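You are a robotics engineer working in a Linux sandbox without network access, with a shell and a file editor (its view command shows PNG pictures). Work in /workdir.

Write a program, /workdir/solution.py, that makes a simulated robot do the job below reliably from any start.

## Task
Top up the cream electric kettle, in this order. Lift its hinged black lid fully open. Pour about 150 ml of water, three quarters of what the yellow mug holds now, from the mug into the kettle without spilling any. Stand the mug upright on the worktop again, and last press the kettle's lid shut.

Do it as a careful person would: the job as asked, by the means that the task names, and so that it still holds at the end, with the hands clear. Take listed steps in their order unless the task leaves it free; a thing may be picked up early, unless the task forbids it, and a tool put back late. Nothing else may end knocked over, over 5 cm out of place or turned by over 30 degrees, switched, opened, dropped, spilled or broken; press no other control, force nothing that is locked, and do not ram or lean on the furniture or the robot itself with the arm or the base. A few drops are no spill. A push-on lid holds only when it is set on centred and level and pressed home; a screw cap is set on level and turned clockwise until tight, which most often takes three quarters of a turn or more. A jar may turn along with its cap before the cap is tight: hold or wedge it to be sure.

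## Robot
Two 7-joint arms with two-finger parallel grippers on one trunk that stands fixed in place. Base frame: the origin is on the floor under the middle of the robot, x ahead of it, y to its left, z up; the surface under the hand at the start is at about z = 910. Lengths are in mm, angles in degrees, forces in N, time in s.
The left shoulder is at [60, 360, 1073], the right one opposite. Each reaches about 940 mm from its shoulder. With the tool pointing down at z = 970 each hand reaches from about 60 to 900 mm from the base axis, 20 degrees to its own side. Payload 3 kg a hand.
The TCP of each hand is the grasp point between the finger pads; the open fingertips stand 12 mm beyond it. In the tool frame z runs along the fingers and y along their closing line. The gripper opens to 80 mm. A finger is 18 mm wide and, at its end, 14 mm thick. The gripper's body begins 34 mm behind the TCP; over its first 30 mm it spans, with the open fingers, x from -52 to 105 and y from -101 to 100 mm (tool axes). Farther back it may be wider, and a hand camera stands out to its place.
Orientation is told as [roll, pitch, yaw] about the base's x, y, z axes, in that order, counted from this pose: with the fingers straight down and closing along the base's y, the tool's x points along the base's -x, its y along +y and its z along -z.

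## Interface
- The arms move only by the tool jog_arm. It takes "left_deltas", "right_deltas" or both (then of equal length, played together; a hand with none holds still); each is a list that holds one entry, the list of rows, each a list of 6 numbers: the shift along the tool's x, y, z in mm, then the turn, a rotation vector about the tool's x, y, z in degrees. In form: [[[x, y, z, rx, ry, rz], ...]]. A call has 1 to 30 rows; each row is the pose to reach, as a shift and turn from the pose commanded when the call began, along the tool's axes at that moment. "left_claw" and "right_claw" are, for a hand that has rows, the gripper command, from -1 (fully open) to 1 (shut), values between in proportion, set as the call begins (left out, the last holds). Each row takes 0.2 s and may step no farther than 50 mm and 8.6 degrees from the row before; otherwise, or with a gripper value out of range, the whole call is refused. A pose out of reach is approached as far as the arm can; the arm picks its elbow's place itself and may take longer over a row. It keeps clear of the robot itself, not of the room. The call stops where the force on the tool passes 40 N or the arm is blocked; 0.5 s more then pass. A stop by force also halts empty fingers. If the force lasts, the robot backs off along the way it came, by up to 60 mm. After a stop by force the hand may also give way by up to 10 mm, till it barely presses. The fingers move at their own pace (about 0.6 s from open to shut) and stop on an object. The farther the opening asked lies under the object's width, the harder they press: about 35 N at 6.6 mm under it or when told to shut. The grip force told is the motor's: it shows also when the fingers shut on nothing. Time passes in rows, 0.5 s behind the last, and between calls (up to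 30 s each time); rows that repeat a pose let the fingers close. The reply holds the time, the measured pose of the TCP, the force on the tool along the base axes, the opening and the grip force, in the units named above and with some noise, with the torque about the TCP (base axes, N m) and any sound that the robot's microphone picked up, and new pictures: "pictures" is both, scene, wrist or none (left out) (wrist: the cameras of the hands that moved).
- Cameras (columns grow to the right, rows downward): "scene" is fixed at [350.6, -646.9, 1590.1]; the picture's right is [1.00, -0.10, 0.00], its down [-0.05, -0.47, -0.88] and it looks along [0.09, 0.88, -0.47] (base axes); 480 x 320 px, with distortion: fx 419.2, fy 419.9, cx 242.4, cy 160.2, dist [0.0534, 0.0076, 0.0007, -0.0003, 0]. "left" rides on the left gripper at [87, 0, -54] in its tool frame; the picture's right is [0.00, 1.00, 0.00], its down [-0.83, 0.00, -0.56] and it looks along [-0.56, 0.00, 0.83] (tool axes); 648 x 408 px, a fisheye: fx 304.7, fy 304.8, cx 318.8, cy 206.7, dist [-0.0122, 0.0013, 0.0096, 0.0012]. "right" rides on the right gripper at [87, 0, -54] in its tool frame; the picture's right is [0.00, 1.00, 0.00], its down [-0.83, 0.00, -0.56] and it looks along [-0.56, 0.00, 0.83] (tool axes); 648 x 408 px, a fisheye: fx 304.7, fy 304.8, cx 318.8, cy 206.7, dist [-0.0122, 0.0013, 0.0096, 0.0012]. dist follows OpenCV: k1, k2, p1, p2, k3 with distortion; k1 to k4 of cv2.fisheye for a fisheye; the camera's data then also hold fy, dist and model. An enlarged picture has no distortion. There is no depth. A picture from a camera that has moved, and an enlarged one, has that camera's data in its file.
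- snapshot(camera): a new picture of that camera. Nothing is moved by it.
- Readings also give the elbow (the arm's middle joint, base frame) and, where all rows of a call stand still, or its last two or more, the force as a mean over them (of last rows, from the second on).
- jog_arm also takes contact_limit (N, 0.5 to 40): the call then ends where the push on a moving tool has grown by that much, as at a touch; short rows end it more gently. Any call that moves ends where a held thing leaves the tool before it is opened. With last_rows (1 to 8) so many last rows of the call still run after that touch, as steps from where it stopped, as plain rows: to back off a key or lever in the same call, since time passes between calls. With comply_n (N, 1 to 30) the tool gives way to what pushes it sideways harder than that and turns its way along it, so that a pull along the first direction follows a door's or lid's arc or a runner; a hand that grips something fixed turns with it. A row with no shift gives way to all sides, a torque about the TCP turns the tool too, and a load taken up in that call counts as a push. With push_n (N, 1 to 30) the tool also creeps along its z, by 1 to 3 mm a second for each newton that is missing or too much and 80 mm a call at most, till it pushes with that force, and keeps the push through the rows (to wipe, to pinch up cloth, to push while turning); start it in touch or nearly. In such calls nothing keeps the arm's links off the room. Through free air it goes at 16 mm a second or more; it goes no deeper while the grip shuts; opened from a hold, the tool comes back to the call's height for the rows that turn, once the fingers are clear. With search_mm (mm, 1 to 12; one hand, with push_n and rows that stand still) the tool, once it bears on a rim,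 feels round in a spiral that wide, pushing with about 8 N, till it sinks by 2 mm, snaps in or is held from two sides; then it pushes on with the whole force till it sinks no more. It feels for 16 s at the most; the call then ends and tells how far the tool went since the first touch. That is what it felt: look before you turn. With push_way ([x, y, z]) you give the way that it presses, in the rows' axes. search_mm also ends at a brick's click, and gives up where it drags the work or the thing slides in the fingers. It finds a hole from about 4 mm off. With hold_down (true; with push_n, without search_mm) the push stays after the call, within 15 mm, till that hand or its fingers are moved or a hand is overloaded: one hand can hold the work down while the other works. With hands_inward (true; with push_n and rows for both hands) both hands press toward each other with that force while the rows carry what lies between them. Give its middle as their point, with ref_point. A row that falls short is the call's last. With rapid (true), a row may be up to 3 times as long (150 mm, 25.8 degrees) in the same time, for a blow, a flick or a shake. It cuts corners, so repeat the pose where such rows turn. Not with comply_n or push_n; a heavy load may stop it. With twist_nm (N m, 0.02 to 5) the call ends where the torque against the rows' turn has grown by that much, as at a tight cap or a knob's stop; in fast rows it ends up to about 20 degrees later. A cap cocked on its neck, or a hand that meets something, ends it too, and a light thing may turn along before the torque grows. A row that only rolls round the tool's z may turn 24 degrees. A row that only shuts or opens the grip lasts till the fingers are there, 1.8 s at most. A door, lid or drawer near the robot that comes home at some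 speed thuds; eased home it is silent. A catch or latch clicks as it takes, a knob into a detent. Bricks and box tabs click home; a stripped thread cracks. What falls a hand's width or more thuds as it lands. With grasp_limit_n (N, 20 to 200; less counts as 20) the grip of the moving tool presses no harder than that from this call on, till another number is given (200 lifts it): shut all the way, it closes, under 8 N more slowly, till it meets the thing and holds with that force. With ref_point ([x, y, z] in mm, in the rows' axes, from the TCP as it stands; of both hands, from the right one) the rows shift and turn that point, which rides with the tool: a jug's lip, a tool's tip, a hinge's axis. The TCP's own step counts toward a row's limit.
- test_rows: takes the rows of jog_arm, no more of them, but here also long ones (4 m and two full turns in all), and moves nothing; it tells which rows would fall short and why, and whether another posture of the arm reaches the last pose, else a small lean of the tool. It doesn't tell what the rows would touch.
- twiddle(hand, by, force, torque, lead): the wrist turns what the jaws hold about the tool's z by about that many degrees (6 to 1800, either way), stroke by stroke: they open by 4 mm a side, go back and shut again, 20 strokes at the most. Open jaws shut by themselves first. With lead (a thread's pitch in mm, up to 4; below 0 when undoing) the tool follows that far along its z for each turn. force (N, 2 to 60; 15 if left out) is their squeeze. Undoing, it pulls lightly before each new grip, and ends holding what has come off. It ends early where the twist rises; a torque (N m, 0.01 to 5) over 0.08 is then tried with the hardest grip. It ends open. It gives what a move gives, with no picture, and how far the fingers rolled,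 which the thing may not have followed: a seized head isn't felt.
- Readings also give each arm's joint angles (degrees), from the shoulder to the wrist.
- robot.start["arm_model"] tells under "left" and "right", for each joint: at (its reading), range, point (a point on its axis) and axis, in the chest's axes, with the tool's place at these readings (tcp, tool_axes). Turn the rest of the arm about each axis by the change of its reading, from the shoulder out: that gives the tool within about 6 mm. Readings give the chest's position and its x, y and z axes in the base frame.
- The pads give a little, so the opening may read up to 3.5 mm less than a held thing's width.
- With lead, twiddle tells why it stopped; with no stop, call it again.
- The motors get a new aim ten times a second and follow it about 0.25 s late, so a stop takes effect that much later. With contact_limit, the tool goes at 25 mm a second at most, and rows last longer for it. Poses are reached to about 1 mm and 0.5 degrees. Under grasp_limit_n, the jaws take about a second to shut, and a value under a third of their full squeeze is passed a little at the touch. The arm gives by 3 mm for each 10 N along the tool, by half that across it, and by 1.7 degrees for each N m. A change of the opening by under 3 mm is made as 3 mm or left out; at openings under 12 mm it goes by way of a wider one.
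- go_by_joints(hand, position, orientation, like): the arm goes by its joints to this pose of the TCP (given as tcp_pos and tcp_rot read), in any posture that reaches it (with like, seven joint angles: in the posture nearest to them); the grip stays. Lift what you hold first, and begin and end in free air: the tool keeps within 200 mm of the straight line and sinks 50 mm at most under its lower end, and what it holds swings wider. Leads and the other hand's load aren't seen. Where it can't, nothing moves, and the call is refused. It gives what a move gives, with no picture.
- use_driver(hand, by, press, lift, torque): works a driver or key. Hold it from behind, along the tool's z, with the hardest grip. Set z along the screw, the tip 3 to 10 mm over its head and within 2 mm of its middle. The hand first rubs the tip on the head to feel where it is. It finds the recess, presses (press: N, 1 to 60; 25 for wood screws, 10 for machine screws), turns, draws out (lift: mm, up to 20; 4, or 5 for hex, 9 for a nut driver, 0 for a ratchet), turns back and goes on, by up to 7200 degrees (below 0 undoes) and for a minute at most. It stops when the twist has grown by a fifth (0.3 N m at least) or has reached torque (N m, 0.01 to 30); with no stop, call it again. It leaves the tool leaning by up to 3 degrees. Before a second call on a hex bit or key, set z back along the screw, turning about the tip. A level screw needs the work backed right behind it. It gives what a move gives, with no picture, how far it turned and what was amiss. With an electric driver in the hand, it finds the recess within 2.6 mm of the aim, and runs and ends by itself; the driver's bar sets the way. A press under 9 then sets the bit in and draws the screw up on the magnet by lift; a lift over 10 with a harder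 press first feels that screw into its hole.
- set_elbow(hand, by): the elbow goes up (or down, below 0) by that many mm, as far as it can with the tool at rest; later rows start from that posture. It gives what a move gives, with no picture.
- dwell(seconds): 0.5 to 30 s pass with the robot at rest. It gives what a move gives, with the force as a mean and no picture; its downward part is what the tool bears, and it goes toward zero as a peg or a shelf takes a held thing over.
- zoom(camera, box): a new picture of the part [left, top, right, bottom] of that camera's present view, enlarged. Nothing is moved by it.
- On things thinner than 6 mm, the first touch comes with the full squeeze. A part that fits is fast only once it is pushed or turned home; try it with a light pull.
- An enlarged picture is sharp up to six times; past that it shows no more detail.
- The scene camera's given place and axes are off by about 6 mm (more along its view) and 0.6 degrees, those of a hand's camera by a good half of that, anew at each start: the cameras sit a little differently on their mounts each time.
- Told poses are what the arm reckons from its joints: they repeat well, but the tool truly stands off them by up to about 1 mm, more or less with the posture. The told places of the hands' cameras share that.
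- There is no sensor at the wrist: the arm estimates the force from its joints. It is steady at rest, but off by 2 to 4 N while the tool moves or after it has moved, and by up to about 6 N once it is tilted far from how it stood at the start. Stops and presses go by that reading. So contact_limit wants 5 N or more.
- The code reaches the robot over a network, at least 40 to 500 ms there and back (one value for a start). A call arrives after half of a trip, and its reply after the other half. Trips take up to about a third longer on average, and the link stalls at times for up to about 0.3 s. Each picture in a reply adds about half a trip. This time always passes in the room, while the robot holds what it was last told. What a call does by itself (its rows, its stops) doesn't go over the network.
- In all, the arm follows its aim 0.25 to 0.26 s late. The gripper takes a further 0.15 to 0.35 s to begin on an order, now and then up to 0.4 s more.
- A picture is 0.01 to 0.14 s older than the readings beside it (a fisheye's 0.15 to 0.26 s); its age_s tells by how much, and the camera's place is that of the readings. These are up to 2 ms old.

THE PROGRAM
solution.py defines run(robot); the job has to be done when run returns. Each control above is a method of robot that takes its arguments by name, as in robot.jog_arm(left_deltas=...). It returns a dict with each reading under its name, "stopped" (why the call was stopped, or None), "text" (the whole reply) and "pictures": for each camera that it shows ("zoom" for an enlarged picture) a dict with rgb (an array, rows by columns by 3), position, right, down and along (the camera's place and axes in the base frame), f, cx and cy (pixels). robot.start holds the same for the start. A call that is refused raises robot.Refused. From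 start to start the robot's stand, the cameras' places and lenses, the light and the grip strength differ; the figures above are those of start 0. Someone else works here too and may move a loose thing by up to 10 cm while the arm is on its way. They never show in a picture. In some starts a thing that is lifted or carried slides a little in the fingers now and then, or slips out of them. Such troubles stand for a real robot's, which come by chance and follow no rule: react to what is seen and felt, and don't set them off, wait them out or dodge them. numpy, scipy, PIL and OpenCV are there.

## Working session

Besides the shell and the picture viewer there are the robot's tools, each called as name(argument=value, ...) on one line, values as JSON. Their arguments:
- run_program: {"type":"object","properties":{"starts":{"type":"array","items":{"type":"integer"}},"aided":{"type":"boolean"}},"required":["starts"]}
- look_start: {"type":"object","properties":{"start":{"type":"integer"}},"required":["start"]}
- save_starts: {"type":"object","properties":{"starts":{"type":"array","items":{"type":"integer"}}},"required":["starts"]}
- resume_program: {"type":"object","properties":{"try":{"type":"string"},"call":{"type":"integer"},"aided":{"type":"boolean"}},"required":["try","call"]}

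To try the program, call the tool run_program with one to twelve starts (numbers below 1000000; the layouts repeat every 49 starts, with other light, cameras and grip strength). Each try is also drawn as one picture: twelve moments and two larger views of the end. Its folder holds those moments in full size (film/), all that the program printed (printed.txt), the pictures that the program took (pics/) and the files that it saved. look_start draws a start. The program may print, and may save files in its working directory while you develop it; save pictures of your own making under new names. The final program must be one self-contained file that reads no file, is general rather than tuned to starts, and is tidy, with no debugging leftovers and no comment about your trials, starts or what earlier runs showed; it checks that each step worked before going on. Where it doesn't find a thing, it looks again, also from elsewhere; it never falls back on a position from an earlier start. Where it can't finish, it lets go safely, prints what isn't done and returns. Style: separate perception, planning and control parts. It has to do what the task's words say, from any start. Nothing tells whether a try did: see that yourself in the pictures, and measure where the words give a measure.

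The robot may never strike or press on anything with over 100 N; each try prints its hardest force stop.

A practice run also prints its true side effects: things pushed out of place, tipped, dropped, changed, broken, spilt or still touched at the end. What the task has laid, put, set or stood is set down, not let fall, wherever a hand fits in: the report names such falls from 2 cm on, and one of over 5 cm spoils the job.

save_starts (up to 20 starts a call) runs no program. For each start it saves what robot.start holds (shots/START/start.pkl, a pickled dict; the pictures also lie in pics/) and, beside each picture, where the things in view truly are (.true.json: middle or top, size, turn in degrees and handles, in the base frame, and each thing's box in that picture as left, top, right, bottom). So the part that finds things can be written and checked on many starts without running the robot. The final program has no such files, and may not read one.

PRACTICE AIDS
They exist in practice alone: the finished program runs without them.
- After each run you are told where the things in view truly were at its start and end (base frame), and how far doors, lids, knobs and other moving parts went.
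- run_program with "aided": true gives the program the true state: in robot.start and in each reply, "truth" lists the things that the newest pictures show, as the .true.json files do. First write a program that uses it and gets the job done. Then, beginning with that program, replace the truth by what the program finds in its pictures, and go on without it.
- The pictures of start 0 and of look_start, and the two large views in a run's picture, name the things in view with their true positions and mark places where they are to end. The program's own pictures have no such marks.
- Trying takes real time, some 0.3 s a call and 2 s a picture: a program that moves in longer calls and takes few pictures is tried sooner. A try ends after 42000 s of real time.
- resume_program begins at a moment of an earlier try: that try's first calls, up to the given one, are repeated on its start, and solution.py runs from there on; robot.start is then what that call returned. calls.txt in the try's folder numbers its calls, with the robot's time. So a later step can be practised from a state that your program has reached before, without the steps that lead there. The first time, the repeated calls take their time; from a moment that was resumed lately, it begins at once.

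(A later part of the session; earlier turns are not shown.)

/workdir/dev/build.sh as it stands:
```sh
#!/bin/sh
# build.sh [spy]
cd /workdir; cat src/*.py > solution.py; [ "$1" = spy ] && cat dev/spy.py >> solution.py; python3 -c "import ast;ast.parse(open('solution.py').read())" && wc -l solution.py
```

run_program(starts=[33,39], aided=true)

```text
start 33: the program ran to its end; ended at 212 s after 81 calls; force stops 0; side effects: none; picture: runs/029_start33/film.png
truly, at the start (base frame, mm): kettle lid middle [719.0, -85.0, 1125.0], turned to -0.0 degrees (shut 0.0, open 82.0); mug middle [499.0, 64.0, 956.0], turned -60.0 degrees; kettle middle [720.0, -57.0, 1024.0], turned 90.0 degrees; cooker side unit worktop top [688.0, -1200.0, 910.0], turned -90.0 degrees; cooker hood high fan button middle [536.0, 305.0, 1683.0], slid to -0.0 (shut 0.0, open 2.0); cooker hood low fan button middle [536.0, 340.0, 1683.0], slid to -0.0 (shut 0.0, open 2.0); cooker hood light button middle [536.0, 390.0, 1683.0], slid to -0.0 (shut 0.0, open 2.0)
truly, at the end (base frame, mm): kettle lid middle [722.0, -84.0, 1125.0], turned to -0.0 degrees (shut 0.0, open 82.0); mug middle [501.0, 62.0, 956.0], turned -60.0 degrees; kettle middle [721.0, -56.0, 1024.0], turned 92.0 degrees; kettle base middle [720.0, -88.0, 921.0], turned 90.0 degrees; teaspoon middle [470.0, -110.0, 917.0], turned 80.0 degrees; kettle switch middle [817.0, -29.0, 948.0], turned to 0.0 degrees (shut 0.0, open 14.0); kettle base socket switch middle [991.0, 30.0, 1163.0], turned to 10.0 degrees (shut -10.0, open 10.0); kettle base plug middle [994.0, 30.0, 1100.0], turned -90.0 degrees; toaster lever middle [701.0, -450.0, 1036.0], slid to -0.0 (shut 0.0, open 76.0)
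truly, parts that move: kettle lid turns from 0 (shut) to 82 (open) degrees: -0 at the start, -0 to 81.8 on the way, -0 at the end; cooker hood high fan button slides from 0 (shut) to 2 (open) mm: -0 at the start, -0 to -0 on the way, -0 at the end; cooker hood low fan button slides from 0 (shut) to 2 (open) mm: -0 at the start, -0 to -0 on the way, -0 at the end; cooker hood light button slides from 0 (shut) to 2 (open) mm: -0 at the start, -0 to -0 on the way, -0 at the end; kettle switch turns from 0 (shut) to 14 (open) degrees: 0 at the start, 0 to 0 on the way, 0 at the end; kettle base socket switch turns from -10 (shut) to 10 (open) degrees: 10 at the start, 10 to 10 on the way, 10 at the end; toaster lever slides from 0 (shut) to 76 (open) mm: -0 at the start, -0 to -0 on the way, -0 at the end; toaster socket switch turns from -10 (shut) to 10 (open) degrees: 10 at the start, 10 to 10 on the way, 10 at the end
Done: about 148 ml of the mug's 200 ml poured, and the lid latched.
WALL 769

start 39: the program ran to its end; ended at 184 s after 82 calls; force stops 0; side effects: none; picture: runs/029_start39/film.png
truly, at the start (base frame, mm): kettle lid middle [669.0, -85.0, 1125.0], turned to -0.0 degrees (shut 0.0, open 82.0); mug middle [449.0, 64.0, 956.0], turned -60.0 degrees; kettle middle [670.0, -57.0, 1024.0], turned 90.0 degrees; cooker side unit worktop top [638.0, -1200.0, 910.0], turned -90.0 degrees
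truly, at the end (base frame, mm): kettle lid middle [671.0, -83.0, 1125.0], turned to -0.0 degrees (shut 0.0, open 82.0); mug middle [453.0, 62.0, 956.0], turned -61.0 degrees; kettle middle [671.0, -55.0, 1024.0], turned 91.0 degrees; kettle base middle [670.0, -88.0, 921.0], turned 90.0 degrees; teaspoon middle [420.0, -110.0, 917.0], turned 80.0 degrees; kettle switch middle [767.0, -29.0, 948.0], turned to 0.0 degrees (shut 0.0, open 14.0); kettle base socket switch middle [941.0, 30.0, 1163.0], turned to 10.0 degrees (shut -10.0, open 10.0); kettle base plug middle [944.0, 30.0, 1100.0], turned -90.0 degrees; toaster lever middle [651.0, -450.0, 1036.0], slid to -0.0 (shut 0.0, open 76.0)
truly, parts that move: kettle lid turns from 0 (shut) to 82 (open) degrees: -0 at the start, -0 to 81.8 on the way, -0 at the end; kettle switch turns from 0 (shut) to 14 (open) degrees: 0 at the start, 0 to 0 on the way, 0 at the end; kettle base socket switch turns from -10 (shut) to 10 (open) degrees: 10 at the start, 10 to 10 on the way, 10 at the end; toaster lever slides from 0 (shut) to 76 (open) mm: -0 at the start, -0 to -0 on the way, -0 at the end; toaster socket switch turns from -10 (shut) to 10 (open) degrees: 10 at the start, 10 to 10 on the way, 10 at the end; toaster cancel button slides from 0 (shut) to 2 (open) mm: -0 at the start, -0 to -0 on the way, -0 at the end; cooker oven dial turns from 0 (shut) to 260 (open) degrees: 0 at the start, 0 to 0 on the way, 0 at the end; cooker front right knob turns from 180 (shut) to 0 (open) degrees: 180 at the start, 180 to 180 on the way, 180 at the end
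Done: about 150 ml of the mug's 200 ml poured, and the lid latched.
WALL 712
```

```bash
cd /workdir; dev/build.sh; for s in 33 39; do echo == $s; awk '/^#12 /,/^#39 /' runs/029_start$s/log.txt | grep -v "camera_mount" | sed -E 's/ q=\[[^]]*\]//; s/ r=\[[^]]*\]//' | grep -E "TRUE|lid_angle|hold_down|\[12\]|STOP" | cut -c1-150; done
```

```text
1073 solution.py
== 33
#12 t=31.6 [5] left p=[719.2, 3.1, 1131.0] F=[0.0, -0.7, 11.7] w=0.0 g=31.6 {'push_n': 12.0, 'hold_down': True} 
#15 t=41.6 [12] right p=[721.6, -95.4, 1157.8] F=[-2.5, -0.4, -14.4] w=22.7 g=41.3  
      TRUE kettle lid {'centre': [721.0, -82.0, 1131.0], 'now': 0.1}
      TRUE kettle {'centre': [721.0, -65.0, 1028.0], 'yaw': 91.0, 'tilt': 6}
      TRUE kettle lid {'centre': [721.0, -83.0, 1131.0], 'now': 0.1}
      TRUE kettle {'centre': [721.0, -66.0, 1028.0], 'yaw': 91.0, 'tilt': 6}
      TRUE kettle lid {'centre': [721.0, -84.0, 1125.0], 'now': -0.0}
      TRUE kettle {'centre': [721.0, -56.0, 1024.0], 'yaw': 91.0, 'tilt': 0}
      > lid_angle  2.0 0.01s
#28 t=72.2 [6] left p=[719.0, 3.9, 1131.0] F=[0.2, 0.7, 1.8] w=0.0 g=31.6 {'contact_limit': 6.0} STOP stopped in row 5 (left hand): the force on the t
#29 t=74.1 [5] left p=[718.6, 3.9, 1130.8] F=[0.6, 0.3, 31.4] w=0.0 g=31.7 {'push_n': 30.0, 'hold_down': True} 
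#32 t=84.2 [12] right p=[721.1, -96.1, 1161.1] F=[1.4, -2.4, -2.3] w=22.7 g=40.9  
      TRUE kettle lid {'centre': [721.0, -84.0, 1134.0], 'now': 8.7}
      TRUE kettle lid {'centre': [721.0, -84.0, 1133.0], 'now': 8.7}
      TRUE kettle lid {'centre': [721.0, -84.0, 1133.0], 'now': 8.6}
      TRUE kettle lid {'centre': [720.0, -36.0, 1182.0], 'now': 81.2}
      TRUE kettle {'centre': [721.0, -57.0, 1024.0], 'yaw': 91.0, 'tilt': 0}
      TRUE kettle lid {'centre': [720.0, -35.0, 1182.0], 'now': 81.7}
== 39
#12 t=26.9 [5] left p=[669.5, 2.3, 1131.3] F=[1.2, 0.2, 11.7] w=0.0 g=28.8 {'push_n': 12.0, 'hold_down': True} 
#15 t=36.0 [12] right p=[671.2, -96.2, 1157.3] F=[1.0, 1.1, -12.1] w=22.7 g=37.1  
      TRUE kettle lid {'centre': [671.0, -82.0, 1131.0], 'now': 0.1}
      TRUE kettle {'centre': [670.0, -65.0, 1028.0], 'yaw': 90.0, 'tilt': 6}
      TRUE kettle lid {'centre': [671.0, -83.0, 1131.0], 'now': 0.1}
      TRUE kettle lid {'centre': [671.0, -84.0, 1125.0], 'now': -0.0}
      TRUE kettle {'centre': [671.0, -56.0, 1024.0], 'yaw': 90.0, 'tilt': 0}
      > lid_angle  2.0 0.01s
#28 t=62.3 [6] left p=[670.7, 4.5, 1131.7] F=[0.5, 0.3, 1.2] w=0.0 g=28.7 {'contact_limit': 6.0} STOP stopped in row 5 (left hand): the force on the t
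#29 t=64.0 [5] left p=[670.5, 4.6, 1131.4] F=[0.5, 0.7, 29.8] w=0.0 g=28.3 {'push_n': 30.0, 'hold_down': True} 
#32 t=73.3 [12] right p=[671.7, -95.5, 1161.2] F=[3.4, 1.4, 0.7] w=23.0 g=36.9  
      TRUE kettle lid {'centre': [671.0, -83.0, 1134.0], 'now': 9.1}
      TRUE kettle lid {'centre': [671.0, -83.0, 1134.0], 'now': 8.8}
      TRUE kettle lid {'centre': [671.0, -83.0, 1134.0], 'now': 8.7}
      TRUE kettle lid {'centre': [671.0, -83.0, 1133.0], 'now': 8.7}
      TRUE kettle lid {'centre': [670.0, -34.0, 1182.0], 'now': 81.8}
      TRUE kettle {'centre': [671.0, -56.0, 1024.0], 'yaw': 91.0, 'tilt': 0}
```

```bash
cd /workdir; dev/build.sh; grep -c "_Spy\|_forces\|truth\|open(" solution.py; python3 -m pyflakes solution.py 2>/dev/null; diff dev/candidate1.py solution.py; cp solution.py dev/candidate2.py; md5sum solution.py
```

```text
1073 solution.py
0
481c481,482
< LID_DOWN, LID_OPEN = 12.0, 74.0
---
> LID_FREED, LID_DOWN, LID_OPEN = 10.0, 12.0, 74.0
> HOLD_DOWN, CATCH_LOAD = 30.0, 10.0
637a639,642
>     def load(self):
>         """The force that pulls the hand down."""
>         return -self.reading("wrist_force")[2]
> 
799c804
<     def steady_kettle(self, force):
---
>     def steady_kettle(self):
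804c809
<             self.left.press_down(force)
---
>             self.left.press_down(HOLD_DOWN)
811c816
<     def unlatch_lid(self, force):
---
>     def unlatch_lid(self):
818,821c823,826
<         self.steady_kettle(force)
<         unlatched = self.take_knob(0.0) and self.swing_lid(np.arange(1.0, 15.1, 1.0))
<         if not unlatched:
<             self.leave_knob()
---
>         unloaded = self.right.load()
>         self.steady_kettle()
>         pulled = self.take_knob(0.0) and self.swing_lid([*np.arange(1.0, LID_FREED), *[LID_FREED] * 3])
>         unlatched = pulled and self.right.load() - unloaded < CATCH_LOAD
822a828,829
>         if not unlatched:
>             self.lower_knob()
824a832,837
>     def lower_knob(self):
>         """Lets go of a lid that is still on its catch, once the kettle is back on its base."""
>         if self.right.holds(Kettle.KNOB_WIDTH):
>             self.right.follow(straight(self.right.aim, knob_grip(self.kettle, 0.0), 1.5, 1.0))
>         self.leave_knob()
> 
837c850
<         for force in (20.0, 25.0, 30.0, 30.0):
---
>         for _ in range(4):
840,841c853,854
<             if self.unlatch_lid(force) if angle < LID_DOWN else self.reach_knob(angle):
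<                 self.swing_lid([*np.arange(max(angle, 15.0) + 4.0, Kettle.OPEN, 4.0), Kettle.OPEN + 1.0])
---
>             if self.unlatch_lid() if angle < LID_DOWN else self.reach_knob(angle):
>                 self.swing_lid([*np.arange(max(angle, LID_FREED) + 4.0, Kettle.OPEN, 4.0), Kettle.OPEN + 1.0])
37a72317604cbe3b4fe50b6a3a8b93c2  solution.py
```

run_program(starts=[44,45,46,47,48,49,50,51,52,53,54,55])

```text
start 44: the program ran to its end; ended at 141 s after 65 calls; force stops 0; side effects: none; picture: runs/030_start44/film.png
truly, at the start (base frame, mm): kettle lid middle [669.0, -135.0, 1125.0], turned to -0.0 degrees (shut 0.0, open 82.0); mug middle [449.0, 14.0, 956.0], turned -60.0 degrees; kettle middle [670.0, -107.0, 1024.0], turned 90.0 degrees; cooker side unit worktop top [638.0, -1250.0, 910.0], turned -90.0 degrees; cooker hood light button middle [486.0, 340.0, 1683.0], slid to -0.0 (shut 0.0, open 2.0); toaster lever middle [651.0, -500.0, 1036.0], slid to -0.0 (shut 0.0, open 76.0)
truly, at the end (base frame, mm): kettle lid middle [670.0, -135.0, 1125.0], turned to -0.0 degrees (shut 0.0, open 82.0); mug middle [453.0, 15.0, 956.0], turned -60.0 degrees; kettle middle [671.0, -107.0, 1024.0], turned 91.0 degrees; kettle base middle [670.0, -138.0, 921.0], turned 90.0 degrees; teaspoon middle [420.0, -160.0, 917.0], turned 80.0 degrees; kettle switch middle [767.0, -82.0, 948.0], turned to 0.0 degrees (shut 0.0, open 14.0); kettle base socket switch middle [941.0, -20.0, 1163.0], turned to 10.0 degrees (shut -10.0, open 10.0); cooker hood light button middle [486.0, 340.0, 1683.0], slid to -0.0 (shut 0.0, open 2.0); kettle base plug middle [944.0, -20.0, 1100.0], turned -90.0 degrees; toaster lever middle [651.0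, -500.0, 1036.0], slid to -0.0 (shut 0.0, open 76.0); saucepan lid middle [508.0, 583.0, 1035.0], turned -60.0 degrees
truly, parts that move: kettle lid turns from 0 (shut) to 82 (open) degrees: -0 at the start, -0 to 82 on the way, -0 at the end; cooker hood light button slides from 0 (shut) to 2 (open) mm: -0 at the start, -0 to -0 on the way, -0 at the end; toaster lever slides from 0 (shut) to 76 (open) mm: -0 at the start, -0 to -0 on the way, -0 at the end; kettle switch turns from 0 (shut) to 14 (open) degrees: 0 at the start, 0 to 0 on the way, 0 at the end; kettle base socket switch turns from -10 (shut) to 10 (open) degrees: 10 at the start, 10 to 10 on the way, 10 at the end; toaster socket switch turns from -10 (shut) to 10 (open) degrees: 10 at the start, 10 to 10 on the way, 10 at the end; toaster cancel button slides from 0 (shut) to 2 (open) mm: -0 at the start, -0 to -0 on the way, -0 at the end; cooker oven dial turns from 0 (shut) to 260 (open) degrees: 0 at the start, 0 to 0 on the way, 0 at the end
Done: about 144 ml of the mug's 200 ml poured, and the lid latched.

start 45: the program ran to its end; ended at 143 s after 64 calls; force stops 0; side effects: none; picture: runs/030_start45/film.png
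truly, at the start (base frame, mm): kettle lid middle [669.0, -85.0, 1125.0], turned to -0.0 degrees (shut 0.0, open 82.0); mug middle [449.0, 64.0, 956.0], turned -60.0 degrees; kettle middle [670.0, -57.0, 1024.0], turned 90.0 degrees; cooker side unit worktop top [638.0, -1200.0, 910.0], turned -90.0 degrees
truly, at the end (base frame, mm): kettle lid middle [671.0, -85.0, 1125.0], turned to -0.0 degrees (shut 0.0, open 82.0); mug middle [453.0, 62.0, 956.0], turned -60.0 degrees; kettle middle [671.0, -57.0, 1024.0], turned 91.0 degrees; cooker side unit worktop top [638.0, -1200.0, 910.0], turned -90.0 degrees; kettle base middle [670.0, -88.0, 921.0], turned 90.0 degrees; teaspoon middle [420.0, -110.0, 917.0], turned 80.0 degrees; kettle switch middle [767.0, -31.0, 948.0], turned to 0.0 degrees (shut 0.0, open 14.0); kettle base socket switch middle [941.0, 30.0, 1163.0], turned to 10.0 degrees (shut -10.0, open 10.0); toaster lever middle [651.0, -450.0, 1036.0], slid to -0.0 (shut 0.0, open 76.0); kettle base plug middle [944.0, 30.0, 1100.0], turned -90.0 degrees
truly, parts that move: kettle lid turns from 0 (shut) to 82 (open) degrees: -0 at the start, -0 to 82 on the way, -0 at the end; kettle switch turns from 0 (shut) to 14 (open) degrees: 0 at the start, 0 to 0 on the way, 0 at the end; kettle base socket switch turns from -10 (shut) to 10 (open) degrees: 10 at the start, 10 to 10 on the way, 10 at the end; toaster lever slides from 0 (shut) to 76 (open) mm: -0 at the start, -0 to -0 on the way, -0 at the end; toaster socket switch turns from -10 (shut) to 10 (open) degrees: 10 at the start, 10 to 10 on the way, 10 at the end; toaster cancel button slides from 0 (shut) to 2 (open) mm: -0 at the start, -0 to -0 on the way, -0 at the end; cooker oven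 dial turns from 0 (shut) to 260 (open) degrees: 0 at the start, 0 to 0 on the way, 0 at the end; cooker front right knob turns from 180 (shut) to 0 (open) degrees: 180 at the start, 180 to 180 on the way, 180 at the end
Done: about 149 ml of the mug's 200 ml poured, and the lid latched.

start 46: the program ran to its end; ended at 145 s after 64 calls; force stops 0; side effects: none; picture: runs/030_start46/film.png
truly, at the start (base frame, mm): kettle lid middle [669.0, -85.0, 1125.0], turned to -0.0 degrees (shut 0.0, open 82.0); mug middle [449.0, 64.0, 956.0], turned -60.0 degrees; kettle middle [670.0, -57.0, 1024.0], turned 90.0 degrees
truly, at the end (base frame, mm): kettle lid middle [670.0, -85.0, 1125.0], turned to -0.0 degrees (shut 0.0, open 82.0); mug middle [452.0, 63.0, 956.0], turned -60.0 degrees; kettle middle [671.0, -57.0, 1024.0], turned 91.0 degrees; teaspoon middle [420.0, -110.0, 917.0], turned 80.0 degrees; kettle base middle [670.0, -88.0, 921.0], turned 90.0 degrees; kettle switch middle [767.0, -31.0, 948.0], turned to 0.0 degrees (shut 0.0, open 14.0); kettle base socket switch middle [941.0, 30.0, 1163.0], turned to 10.0 degrees (shut -10.0, open 10.0); toaster lever middle [651.0, -450.0, 1036.0], slid to -0.0 (shut 0.0, open 76.0); kettle base plug middle [944.0, 30.0, 1100.0], turned -90.0 degrees
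truly, parts that move: kettle lid turns from 0 (shut) to 82 (open) degrees: -0 at the start, -0 to 81.8 on the way, -0 at the end; kettle switch turns from 0 (shut) to 14 (open) degrees: 0 at the start, 0 to 0 on the way, 0 at the end; kettle base socket switch turns from -10 (shut) to 10 (open) degrees: 10 at the start, 10 to 10 on the way, 10 at the end; toaster lever slides from 0 (shut) to 76 (open) mm: -0 at the start, -0 to -0 on the way, -0 at the end; toaster socket switch turns from -10 (shut) to 10 (open) degrees: 10 at the start, 10 to 10 on the way, 10 at the end; toaster cancel button slides from 0 (shut) to 2 (open) mm: -0 at the start, -0 to -0 on the way, -0 at the end; cooker oven dial turns from 0 (shut) to 260 (open) degrees: 0 at the start, 0 to 0 on the way, 0 at the end; cooker front right knob turns from 180 (shut) to 0 (open) degrees: 180 at the start, 180 to 180 on the way, 180 at the end
Done: about 144 ml of the mug's 200 ml poured, and the lid latched.

start 47: the program ran to its end; ended at 147 s after 65 calls; force stops 0; side effects: none; picture: runs/030_start47/film.png
truly, at the start (base frame, mm): kettle lid middle [669.0, -85.0, 1125.0], turned to -0.0 degrees (shut 0.0, open 82.0); mug middle [449.0, 64.0, 956.0], turned -60.0 degrees; kettle middle [670.0, -57.0, 1024.0], turned 90.0 degrees; cooker side unit worktop top [638.0, -1200.0, 910.0], turned -90.0 degrees
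truly, at the end (base frame, mm): kettle lid middle [671.0, -85.0, 1125.0], turned to -0.0 degrees (shut 0.0, open 82.0); mug middle [450.0, 65.0, 956.0], turned -60.0 degrees; kettle middle [671.0, -57.0, 1024.0], turned 92.0 degrees; cooker side unit worktop top [638.0, -1200.0, 910.0], turned -90.0 degrees; kettle base middle [670.0, -88.0, 921.0], turned 90.0 degrees; teaspoon middle [420.0, -110.0, 917.0], turned 80.0 degrees; kettle switch middle [767.0, -31.0, 948.0], turned to 0.0 degrees (shut 0.0, open 14.0); kettle base socket switch middle [941.0, 30.0, 1163.0], turned to 10.0 degrees (shut -10.0, open 10.0); kettle base plug middle [944.0, 30.0, 1100.0], turned -90.0 degrees; toaster lever middle [651.0, -450.0, 1036.0], slid to -0.0 (shut 0.0, open 76.0)
truly, parts that move: kettle lid turns from 0 (shut) to 82 (open) degrees: -0 at the start, -0 to 82 on the way, -0 at the end; kettle switch turns from 0 (shut) to 14 (open) degrees: 0 at the start, 0 to 0 on the way, 0 at the end; kettle base socket switch turns from -10 (shut) to 10 (open) degrees: 10 at the start, 10 to 10 on the way, 10 at the end; toaster lever slides from 0 (shut) to 76 (open) mm: -0 at the start, -0 to -0 on the way, -0 at the end; toaster socket switch turns from -10 (shut) to 10 (open) degrees: 10 at the start, 10 to 10 on the way, 10 at the end; toaster cancel button slides from 0 (shut) to 2 (open) mm: -0 at the start, -0 to -0 on the way, -0 at the end; cooker oven dial turns from 0 (shut) to 260 (open) degrees: 0 at the start, 0 to 0 on the way, 0 at the end; cooker front right knob turns from 180 (shut) to 0 (open) degrees: 180 at the start, 180 to 180 on the way, 180 at the end
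Done: about 148 ml of the mug's 200 ml poured, and the lid latched.

start 48: the program ran to its end; ended at 170 s after 64 calls; force stops 0; side effects: none; picture: runs/030_start48/film.png
truly, at the start (base frame, mm): kettle lid middle [669.0, -85.0, 1125.0], turned to -0.0 degrees (shut 0.0, open 82.0); mug middle [449.0, 64.0, 956.0], turned -60.0 degrees; kettle middle [670.0, -57.0, 1024.0], turned 90.0 degrees; cooker side unit worktop top [638.0, -1200.0, 910.0], turned -90.0 degrees
truly, at the end (base frame, mm): kettle lid middle [670.0, -82.0, 1125.0], turned to -0.0 degrees (shut 0.0, open 82.0); mug middle [452.0, 62.0, 956.0], turned -61.0 degrees; kettle middle [671.0, -54.0, 1024.0], turned 91.0 degrees; kettle base middle [670.0, -88.0, 921.0], turned 90.0 degrees; teaspoon middle [420.0, -110.0, 917.0], turned 80.0 degrees; kettle switch middle [767.0, -29.0, 948.0], turned to 0.0 degrees (shut 0.0, open 14.0); kettle base socket switch middle [941.0, 30.0, 1163.0], turned to 10.0 degrees (shut -10.0, open 10.0); kettle base plug middle [944.0, 30.0, 1100.0], turned -90.0 degrees; toaster lever middle [651.0, -450.0, 1036.0], slid to -0.0 (shut 0.0, open 76.0)
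truly, parts that move: kettle lid turns from 0 (shut) to 82 (open) degrees: -0 at the start, -0 to 81.8 on the way, -0 at the end; kettle switch turns from 0 (shut) to 14 (open) degrees: 0 at the start, 0 to 0 on the way, 0 at the end; kettle base socket switch turns from -10 (shut) to 10 (open) degrees: 10 at the start, 10 to 10 on the way, 10 at the end; toaster lever slides from 0 (shut) to 76 (open) mm: -0 at the start, -0 to -0 on the way, -0 at the end; toaster socket switch turns from -10 (shut) to 10 (open) degrees: 10 at the start, 10 to 10 on the way, 10 at the end; cooker oven dial turns from 0 (shut) to 260 (open) degrees: 0 at the start, 0 to 0 on the way, 0 at the end; cooker front right knob turns from 180 (shut) to 0 (open) degrees: 180 at the start, 180 to 180 on the way, 180 at the end; cooker back right knob turns from 180 (shut) to 0 (open) degrees: 180 at the start, 180 to 180 on the way, 180 at the end
Done: about 149 ml of the mug's 201 ml poured, and the lid latched.

start 49: the program ran to its end; ended at 155 s after 65 calls; force stops 0; side effects: none; picture: runs/030_start49/film.png
truly, at the start (base frame, mm): kettle lid middle [619.0, -35.0, 1125.0], turned to -0.0 degrees (shut 0.0, open 82.0); mug middle [399.0, 114.0, 956.0], turned -60.0 degrees; kettle middle [620.0, -7.0, 1024.0], turned 90.0 degrees; cooker side unit worktop top [588.0, -1150.0, 910.0], turned -90.0 degrees
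truly, at the end (base frame, mm): kettle lid middle [621.0, -35.0, 1125.0], turned to -0.0 degrees (shut 0.0, open 82.0); mug middle [401.0, 114.0, 956.0], turned -59.0 degrees; kettle middle [621.0, -7.0, 1024.0], turned 91.0 degrees; kettle base middle [620.0, -38.0, 921.0], turned 90.0 degrees; teaspoon middle [370.0, -60.0, 917.0], turned 80.0 degrees; kettle switch middle [717.0, 19.0, 948.0], turned to 0.0 degrees (shut 0.0, open 14.0); kettle base socket switch middle [891.0, 80.0, 1163.0], turned to 10.0 degrees (shut -10.0, open 10.0); toaster lever middle [601.0, -400.0, 1036.0], slid to -0.0 (shut 0.0, open 76.0); kettle base plug middle [894.0, 80.0, 1100.0], turned -90.0 degrees
truly, parts that move: kettle lid turns from 0 (shut) to 82 (open) degrees: -0 at the start, -0 to 81.8 on the way, -0 at the end; toaster lever slides from 0 (shut) to 76 (open) mm: -0 at the start, -0 to -0 on the way, -0 at the end; toaster browning dial turns from 0 (shut) to 250 (open) degrees: 100 at the start, 100 to 100 on the way, 100 at the end; kettle switch turns from 0 (shut) to 14 (open) degrees: 0 at the start, 0 to 0 on the way, 0 at the end; kettle base socket switch turns from -10 (shut) to 10 (open) degrees: 10 at the start, 10 to 10 on the way, 10 at the end; toaster socket switch turns from -10 (shut) to 10 (open) degrees: 10 at the start, 10 to 10 on the way, 10 at the end; toaster cancel button slides from 0 (shut) to 2 (open) mm: -0 at the start, -0 to -0 on the way, -0 at the end; cooker oven dial turns from 0 (shut) to 260 (open) degrees: 0 at the start, 0 to 0 on the way, 0 at the end
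Done: about 146 ml of the mug's 200 ml poured, and the lid latched.

start 50: the program ran to its end; ended at 149 s after 65 calls; force stops 0; side effects: none; picture: runs/030_start50/film.png
truly, at the start (base frame, mm): kettle lid middle [719.0, -85.0, 1125.0], turned to -0.0 degrees (shut 0.0, open 82.0); mug middle [499.0, 64.0, 956.0], turned -60.0 degrees; kettle middle [720.0, -57.0, 1024.0], turned 90.0 degrees; cooker side unit worktop top [688.0, -1200.0, 910.0], turned -90.0 degrees
truly, at the end (base frame, mm): kettle lid middle [719.0, -83.0, 1125.0], turned to -0.0 degrees (shut 0.0, open 82.0); mug middle [502.0, 63.0, 956.0], turned -56.0 degrees; kettle middle [720.0, -55.0, 1024.0], turned 90.0 degrees; cooker side unit worktop top [688.0, -1200.0, 910.0], turned -90.0 degrees; kettle base middle [720.0, -88.0, 921.0], turned 90.0 degrees; teaspoon middle [470.0, -110.0, 917.0], turned 80.0 degrees; kettle switch middle [817.0, -31.0, 948.0], turned to 0.0 degrees (shut 0.0, open 14.0); kettle base socket switch middle [991.0, 30.0, 1163.0], turned to 10.0 degrees (shut -10.0, open 10.0); kettle base plug middle [994.0, 30.0, 1100.0], turned -90.0 degrees; toaster lever middle [701.0, -450.0, 1036.0], slid to -0.0 (shut 0.0, open 76.0)
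truly, parts that move: kettle lid turns from 0 (shut) to 82 (open) degrees: -0 at the start, -0 to 81.8 on the way, -0 at the end; kettle switch turns from 0 (shut) to 14 (open) degrees: 0 at the start, 0 to 0 on the way, 0 at the end; kettle base socket switch turns from -10 (shut) to 10 (open) degrees: 10 at the start, 10 to 10 on the way, 10 at the end; toaster lever slides from 0 (shut) to 76 (open) mm: -0 at the start, -0 to -0 on the way, -0 at the end; toaster socket switch turns from -10 (shut) to 10 (open) degrees: 10 at the start, 10 to 10 on the way, 10 at the end; toaster cancel button slides from 0 (shut) to 2 (open) mm: -0 at the start, -0 to -0 on the way, -0 at the end; cooker oven dial turns from 0 (shut) to 260 (open) degrees: 0 at the start, 0 to 0 on the way, 0 at the end; cooker front right knob turns from 180 (shut) to 0 (open) degrees: 180 at the start, 180 to 180 on the way, 180 at the end
Done: about 152 ml of the mug's 200 ml poured, and the lid latched.

start 51: the program ran to its end; ended at 156 s after 65 calls; force stops 0; side effects: none; picture: runs/030_start51/film.png
truly, at the start (base frame, mm): kettle lid middle [619.0, -85.0, 1125.0], turned to -0.0 degrees (shut 0.0, open 82.0); mug middle [399.0, 64.0, 956.0], turned -60.0 degrees; kettle middle [620.0, -57.0, 1024.0], turned 90.0 degrees
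truly, at the end (base frame, mm): kettle lid middle [620.0, -86.0, 1125.0], turned to -0.0 degrees (shut 0.0, open 82.0); mug middle [400.0, 62.0, 956.0], turned -60.0 degrees; kettle middle [620.0, -58.0, 1024.0], turned 91.0 degrees; kettle base middle [620.0, -88.0, 921.0], turned 90.0 degrees; teaspoon middle [370.0, -110.0, 917.0], turned 80.0 degrees; kettle switch middle [716.0, -33.0, 948.0], turned to 0.0 degrees (shut 0.0, open 14.0); kettle base socket switch middle [891.0, 30.0, 1163.0], turned to 10.0 degrees (shut -10.0, open 10.0); toaster lever middle [601.0, -450.0, 1036.0], slid to -0.0 (shut 0.0, open 76.0); kettle base plug middle [894.0, 30.0, 1100.0], turned -90.0 degrees; saucepan lid middle [458.0, 633.0, 1035.0], turned -60.0 degrees
truly, parts that move: kettle lid turns from 0 (shut) to 82 (open) degrees: -0 at the start, -0 to 81.9 on the way, -0 at the end; toaster lever slides from 0 (shut) to 76 (open) mm: -0 at the start, -0 to -0 on the way, -0 at the end; kettle switch turns from 0 (shut) to 14 (open) degrees: 0 at the start, 0 to 0 on the way, 0 at the end; kettle base socket switch turns from -10 (shut) to 10 (open) degrees: 10 at the start, 10 to 10 on the way, 10 at the end; toaster socket switch turns from -10 (shut) to 10 (open) degrees: 10 at the start, 10 to 10 on the way, 10 at the end; toaster cancel button slides from 0 (shut) to 2 (open) mm: -0 at the start, -0 to -0 on the way, -0 at the end; cooker oven dial turns from 0 (shut) to 260 (open) degrees: 0 at the start, 0 to 0 on the way, 0 at the end; cooker front right knob turns from 180 (shut) to 0 (open) degrees: 180 at the start, 180 to 180 on the way, 180 at the end
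Done: about 146 ml of the mug's 200 ml poured, and the lid latched.

start 52: the program ran to its end; ended at 170 s after 65 calls; force stops 0; side effects: none; picture: runs/030_start52/film.png
truly, at the start (base frame, mm): kettle lid middle [669.0, -135.0, 1125.0], turned to -0.0 degrees (shut 0.0, open 82.0); mug middle [449.0, 14.0, 956.0], turned -60.0 degrees; kettle middle [670.0, -107.0, 1024.0], turned 90.0 degrees; cooker side unit worktop top [638.0, -1250.0, 910.0], turned -90.0 degrees
truly, at the end (base frame, mm): kettle lid middle [671.0, -134.0, 1125.0], turned to -0.0 degrees (shut 0.0, open 82.0); mug middle [450.0, 15.0, 956.0], turned -55.0 degrees; kettle middle [671.0, -106.0, 1024.0], turned 90.0 degrees; cooker side unit worktop top [638.0, -1250.0, 910.0], turned -90.0 degrees; kettle base middle [670.0, -138.0, 921.0], turned 90.0 degrees; teaspoon middle [420.0, -160.0, 917.0], turned 80.0 degrees; kettle switch middle [768.0, -82.0, 948.0], turned to 0.0 degrees (shut 0.0, open 14.0); kettle base socket switch middle [941.0, -20.0, 1163.0], turned to 10.0 degrees (shut -10.0, open 10.0); kettle base plug middle [944.0, -20.0, 1100.0], turned -90.0 degrees; toaster lever middle [651.0, -500.0, 1036.0], slid to -0.0 (shut 0.0, open 76.0); saucepan lid middle [508.0, 583.0, 1035.0], turned -60.0 degrees
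truly, parts that move: kettle lid turns from 0 (shut) to 82 (open) degrees: -0 at the start, -0 to 82 on the way, -0 at the end; kettle switch turns from 0 (shut) to 14 (open) degrees: 0 at the start, 0 to 0 on the way, 0 at the end; kettle base socket switch turns from -10 (shut) to 10 (open) degrees: 10 at the start, 10 to 10 on the way, 10 at the end; toaster lever slides from 0 (shut) to 76 (open) mm: -0 at the start, -0 to -0 on the way, -0 at the end; toaster socket switch turns from -10 (shut) to 10 (open) degrees: 10 at the start, 10 to 10 on the way, 10 at the end; toaster cancel button slides from 0 (shut) to 2 (open) mm: -0 at the start, -0 to -0 on the way, -0 at the end; cooker oven dial turns from 0 (shut) to 260 (open) degrees: 0 at the start, 0 to 0 on the way, 0 at the end; cooker front right knob turns from 180 (shut) to 0 (open) degrees: 180 at the start, 180 to 180 on the way, 180 at the end
Done: about 153 ml of the mug's 200 ml poured, and the lid latched.

start 53: the program ran to its end; ended at 149 s after 64 calls; force stops 0; side effects: none; picture: runs/030_start53/film.png
truly, at the start (base frame, mm): kettle lid middle [669.0, -85.0, 1125.0], turned to -0.0 degrees (shut 0.0, open 82.0); mug middle [449.0, 64.0, 956.0], turned -60.0 degrees; kettle middle [670.0, -57.0, 1024.0], turned 90.0 degrees; cooker side unit worktop top [638.0, -1200.0, 910.0], turned -90.0 degrees
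truly, at the end (base frame, mm): kettle lid middle [670.0, -86.0, 1125.0], turned to -0.0 degrees (shut 0.0, open 82.0); mug middle [454.0, 63.0, 956.0], turned -57.0 degrees; kettle middle [670.0, -58.0, 1024.0], turned 91.0 degrees; cooker side unit worktop top [638.0, -1200.0, 910.0], turned -90.0 degrees; kettle base middle [670.0, -88.0, 921.0], turned 90.0 degrees; teaspoon middle [420.0, -110.0, 917.0], turned 80.0 degrees; kettle switch middle [766.0, -32.0, 948.0], turned to 0.0 degrees (shut 0.0, open 14.0); kettle base socket switch middle [941.0, 30.0, 1163.0], turned to 10.0 degrees (shut -10.0, open 10.0); kettle base plug middle [944.0, 30.0, 1100.0], turned -90.0 degrees; toaster lever middle [651.0, -450.0, 1036.0], slid to -0.0 (shut 0.0, open 76.0)
truly, parts that move: kettle lid turns from 0 (shut) to 82 (open) degrees: -0 at the start, -0 to 81.8 on the way, -0 at the end; kettle switch turns from 0 (shut) to 14 (open) degrees: 0 at the start, 0 to 0 on the way, 0 at the end; kettle base socket switch turns from -10 (shut) to 10 (open) degrees: 10 at the start, 10 to 10 on the way, 10 at the end; toaster lever slides from 0 (shut) to 76 (open) mm: -0 at the start, -0 to -0 on the way, -0 at the end; toaster socket switch turns from -10 (shut) to 10 (open) degrees: 10 at the start, 10 to 10 on the way, 10 at the end; cooker oven dial turns from 0 (shut) to 260 (open) degrees: 0 at the start, 0 to 0 on the way, 0 at the end; cooker front right knob turns from 180 (shut) to 0 (open) degrees: 180 at the start, 180 to 180 on the way, 180 at the end; cooker back right knob turns from 180 (shut) to 0 (open) degrees: 180 at the start, 180 to 180 on the way, 180 at the end
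Done: about 148 ml of the mug's 200 ml poured, and the lid latched.

start 54: the program ran to its end; ended at 155 s after 65 calls; force stops 0; side effects: none; picture: runs/030_start54/film.png
truly, at the start (base frame, mm): kettle lid middle [619.0, -35.0, 1125.0], turned to -0.0 degrees (shut 0.0, open 82.0); mug middle [399.0, 114.0, 956.0], turned -60.0 degrees; kettle middle [620.0, -7.0, 1024.0], turned 90.0 degrees; cooker side unit worktop top [588.0, -1150.0, 910.0], turned -90.0 degrees
truly, at the end (base frame, mm): kettle lid middle [621.0, -35.0, 1125.0], turned to -0.0 degrees (shut 0.0, open 82.0); mug middle [402.0, 113.0, 956.0], turned -56.0 degrees; kettle middle [621.0, -7.0, 1024.0], turned 91.0 degrees; kettle base middle [620.0, -38.0, 921.0], turned 90.0 degrees; teaspoon middle [370.0, -60.0, 917.0], turned 80.0 degrees; kettle switch middle [717.0, 19.0, 948.0], turned to 0.0 degrees (shut 0.0, open 14.0); kettle base socket switch middle [891.0, 80.0, 1163.0], turned to 10.0 degrees (shut -10.0, open 10.0); toaster lever middle [601.0, -400.0, 1036.0], slid to -0.0 (shut 0.0, open 76.0); kettle base plug middle [894.0, 80.0, 1100.0], turned -90.0 degrees
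truly, parts that move: kettle lid turns from 0 (shut) to 82 (open) degrees: -0 at the start, -0 to 82 on the way, -0 at the end; toaster lever slides from 0 (shut) to 76 (open) mm: -0 at the start, -0 to -0 on the way, -0 at the end; toaster browning dial turns from 0 (shut) to 250 (open) degrees: 100 at the start, 100 to 100 on the way, 100 at the end; kettle switch turns from 0 (shut) to 14 (open) degrees: 0 at the start, 0 to 0 on the way, 0 at the end; kettle base socket switch turns from -10 (shut) to 10 (open) degrees: 10 at the start, 10 to 10 on the way, 10 at the end; toaster socket switch turns from -10 (shut) to 10 (open) degrees: 10 at the start, 10 to 10 on the way, 10 at the end; toaster cancel button slides from 0 (shut) to 2 (open) mm: -0 at the start, -0 to -0 on the way, -0 at the end; cooker oven dial turns from 0 (shut) to 260 (open) degrees: 0 at the start, 0 to 0 on the way, 0 at the end
Done: about 147 ml of the mug's 200 ml poured, and the lid latched.

start 55: the program ran to its end; ended at 150 s after 64 calls; force stops 0; side effects: none; picture: runs/030_start55/film.png
truly, at the start (base frame, mm): kettle lid middle [719.0, -85.0, 1125.0], turned to -0.0 degrees (shut 0.0, open 82.0); mug middle [499.0, 64.0, 956.0], turned -60.0 degrees; kettle middle [720.0, -57.0, 1024.0], turned 90.0 degrees; cooker side unit worktop top [688.0, -1200.0, 910.0], turned -90.0 degrees
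truly, at the end (base frame, mm): kettle lid middle [720.0, -82.0, 1125.0], turned to -0.0 degrees (shut 0.0, open 82.0); mug middle [501.0, 64.0, 956.0], turned -60.0 degrees; kettle middle [721.0, -54.0, 1024.0], turned 91.0 degrees; kettle base middle [720.0, -88.0, 921.0], turned 90.0 degrees; teaspoon middle [470.0, -110.0, 917.0], turned 80.0 degrees; kettle switch middle [817.0, -28.0, 948.0], turned to 0.0 degrees (shut 0.0, open 14.0); kettle base socket switch middle [991.0, 30.0, 1163.0], turned to 10.0 degrees (shut -10.0, open 10.0); kettle base plug middle [994.0, 30.0, 1100.0], turned -90.0 degrees; toaster lever middle [701.0, -450.0, 1036.0], slid to -0.0 (shut 0.0, open 76.0)
truly, parts that move: kettle lid turns from 0 (shut) to 82 (open) degrees: -0 at the start, -0 to 81.8 on the way, -0 at the end; kettle switch turns from 0 (shut) to 14 (open) degrees: 0 at the start, 0 to 0 on the way, 0 at the end; kettle base socket switch turns from -10 (shut) to 10 (open) degrees: 10 at the start, 10 to 10 on the way, 10 at the end; toaster lever slides from 0 (shut) to 76 (open) mm: -0 at the start, -0 to -0 on the way, -0 at the end; toaster cancel button slides from 0 (shut) to 2 (open) mm: -0 at the start, -0 to -0 on the way, -0 at the end; toaster socket switch turns from -10 (shut) to 10 (open) degrees: 10 at the start, 10 to 10 on the way, 10 at the end; cooker oven dial turns from 0 (shut) to 260 (open) degrees: 0 at the start, 0 to 0 on the way, 0 at the end; cooker front right knob turns from 180 (shut) to 0 (open) degrees: 180 at the start, 180 to 180 on the way, 180 at the end
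Done: about 150 ml of the mug's 200 ml poured, and the lid latched.
```

```bash
cd /workdir; grep -n "def likely_fill" -A14 src/e_plan.py; grep -n "def amount_to_leave" -A6 src/e_plan.py; grep -n "def water_volume" -A42 src/d_find.py; cat dev/replay.py | head -40; ls runs/030_start44/pics | grep png | tr '\n' ' '; cat runs/030_start44/pics/$(ls runs/030_start44/pics | grep json | tail -1)
```

```text
107:def likely_fill(gauged):
108-    """What the mug holds at first: as gauged, unless that is far from what the task implies."""
109-    implied = ASKED / SHARE
110-    return gauged if gauged is not None and abs(gauged / implied - 1.0) < 0.35 else implied
111-
112-
113-def amount_to_leave(fill):
114-    return max(fill - (ASKED + SHARE * fill) / 2.0, 0.0)
115-
116-
117-def tilt_leaving(volume):
118-    """The tilt at which a brisk pour leaves a volume in the mug."""
119-    radius = Mug.bore(Mug.DEPTH / 2.0)
120-    across = np.linspace(-radius, radius, 201)
121-    strips = 2.0 * np.sqrt(np.maximum(radius ** 2 - across ** 2, 0.0)) * (across[1] - across[0])
113:def amount_to_leave(fill):
114-    return max(fill - (ASKED + SHARE * fill) / 2.0, 0.0)
115-
116-
117-def tilt_leaving(volume):
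118-    """The tilt at which a brisk pour leaves a volume in the mug."""
119-    radius = Mug.bore(Mug.DEPTH / 2.0)
151:def water_volume(view, mug):
152-    """What the nearly upright mug holds, from the level line on its far wall under which it looks bluish; or None."""
153-    away = azimuth_of(mug.R.T @ (mug.p - view.origin))
154-    depths = np.arange(8.0, Mug.DEPTH - 2.0, 0.25)
155-    lines = np.array([edges(arc(Mug.bore(d), 0.0, away - 60.0, away + 60.0, 2.0)) for d in depths])
156-    lines[..., 2] = -depths[:, None, None] - lines @ mug.R[2] / mug.R[2, 2]
157-    scores = gaussian_filter1d(edge_score(view, view.warmth, mug(lines), 0.3, 2.0), 2.0)
158-    return Mug.volume(depths[np.argmax(scores)]) if scores.max() > 0.15 else None
159-
160-
"""Replays recorded tries against the present source, with spoiled pictures."""
import sys,io,contextlib,copy
from multiprocessing import Pool
import lib
from lib import *
class Diverged(Exception): pass
def spoil(p,how,rng):
    p=dict(p);im=np.asarray(p['rgb'],np.float32)
    if 'white' in how:
        g=im.mean(2);m=(g>np.percentile(g,50))&(im.max(2)<250)
    im=im*np.array(how.get('gain',(1,1,1)),np.float32)
    if how.get('gamma'): im=255*(np.clip(im,0,255)/255)**how['gamma']
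    if how.get('blur'): im=cv2.GaussianBlur(im,(0,0),how['blur'])
    if how.get('noise'): im=im+rng.normal(0,how['noise'],im.shape)
    p['rgb']=np.clip(im,0,255).astype(np.uint8);return p
class Fake:
    class Refused(Exception): pass
    def __init__(s,run,how):
        n=int(run.split('start')[1]);s.how=how;s.rng=np.random.default_rng(0)
        s.start=start(n);s.start['pictures']={k:spoil(v,how,s.rng) for k,v in s.start['pictures'].items()}
        log=open(f'/workdir/runs/{run}/log.txt').read()
        s.blocks=[b for b in re.split(r"\n(?=#)",'\n'+log) if b.startswith('#')]
        s.files={h:sorted(glob.glob(f'/workdir/runs/{run}/pics/*_{h}.png'))[1:] for h in ('left','right')}
        s.n=0;s.worst=0
    def call(s,**kw):
        if s.n>=len(s.blocks): raise Diverged(f'past end')
        b=s.blocks[s.n];s.n+=1
        k=re.match(r"#\d+ t=\S+ \[(\w+)\] (\w+) p=(\[.*?\]) r=(\[.*?\]) F=(\[.*?\]) w=(\S+) g=(\S+) q=(\[.*?\])(.*)",b)
        h=kw.get('hand') or ('left' if 'left_deltas' in kw else 'right')
        if h!=k[2] or ("'pictures'" in k[9])!=('pictures' in kw) or ('claw' in k[9])!=(h+'_claw' in kw) or ('contact_limit' in k[9])!=('contact_limit' in kw): raise Diverged(f'call {s.n}')
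        r={f'{h}_tcp_pos':eval(k[3]),f'{h}_tcp_rot':eval(k[4]),f'{h}_wrist_force':eval(k[5]),f'{h}_grip_width':float(k[6]),f'{h}_grip_force':float(k[7]),f'{h}_joint angles':eval(k[8]),'stopped':'stop' if 'STOP' in k[9] else None,'text':b,'pictures':{}}
        if 'pictures' in kw: r['pictures'][h]=spoil(pic(s.files[h].pop(0)),s.how,s.rng)
        return r
    jog_arm=go_by_joints=call
NAMES=('find_kettle','find_mug','measure_kettle','lid_angle','measure_mug','handle_azimuth','measure_held_mug','water_volume','camera_mount','kettle_in_place','lid_in_place')
ORIG={n:getattr(lib,n) for n in NAMES}
def replay(run,how):
    rec=[];f=Fake(run,how)
    for n in NAMES:
        def g(*a,_n=n,**k):
000_left.png 000_right.png 000_scene.png 008_right.png 010_right.png 032_right.png 034_right.png 037_right.png 038_right.png 041_right.png 042_right.png 044_right.png 048_right.png 049_right.png 053_right.png 054_right.png 058_right.png 060_right.png 068_right.png 072_right.png 085_right.png {"position": [565.2, -138.4, 1356.9], "right": [0.002, -1.0, 0.0031], "down": [-0.9728, -0.0028, -0.2317], "along": [0.2317, -0.0026, -0.9728], "f": 304.7, "cx": 318.8, "cy": 206.7, "fy": 304.8, "dist": [-0.0122, 0.0013, 0.0096, 0.0012], "model": "fisheye", "age_s": 0.223}
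```

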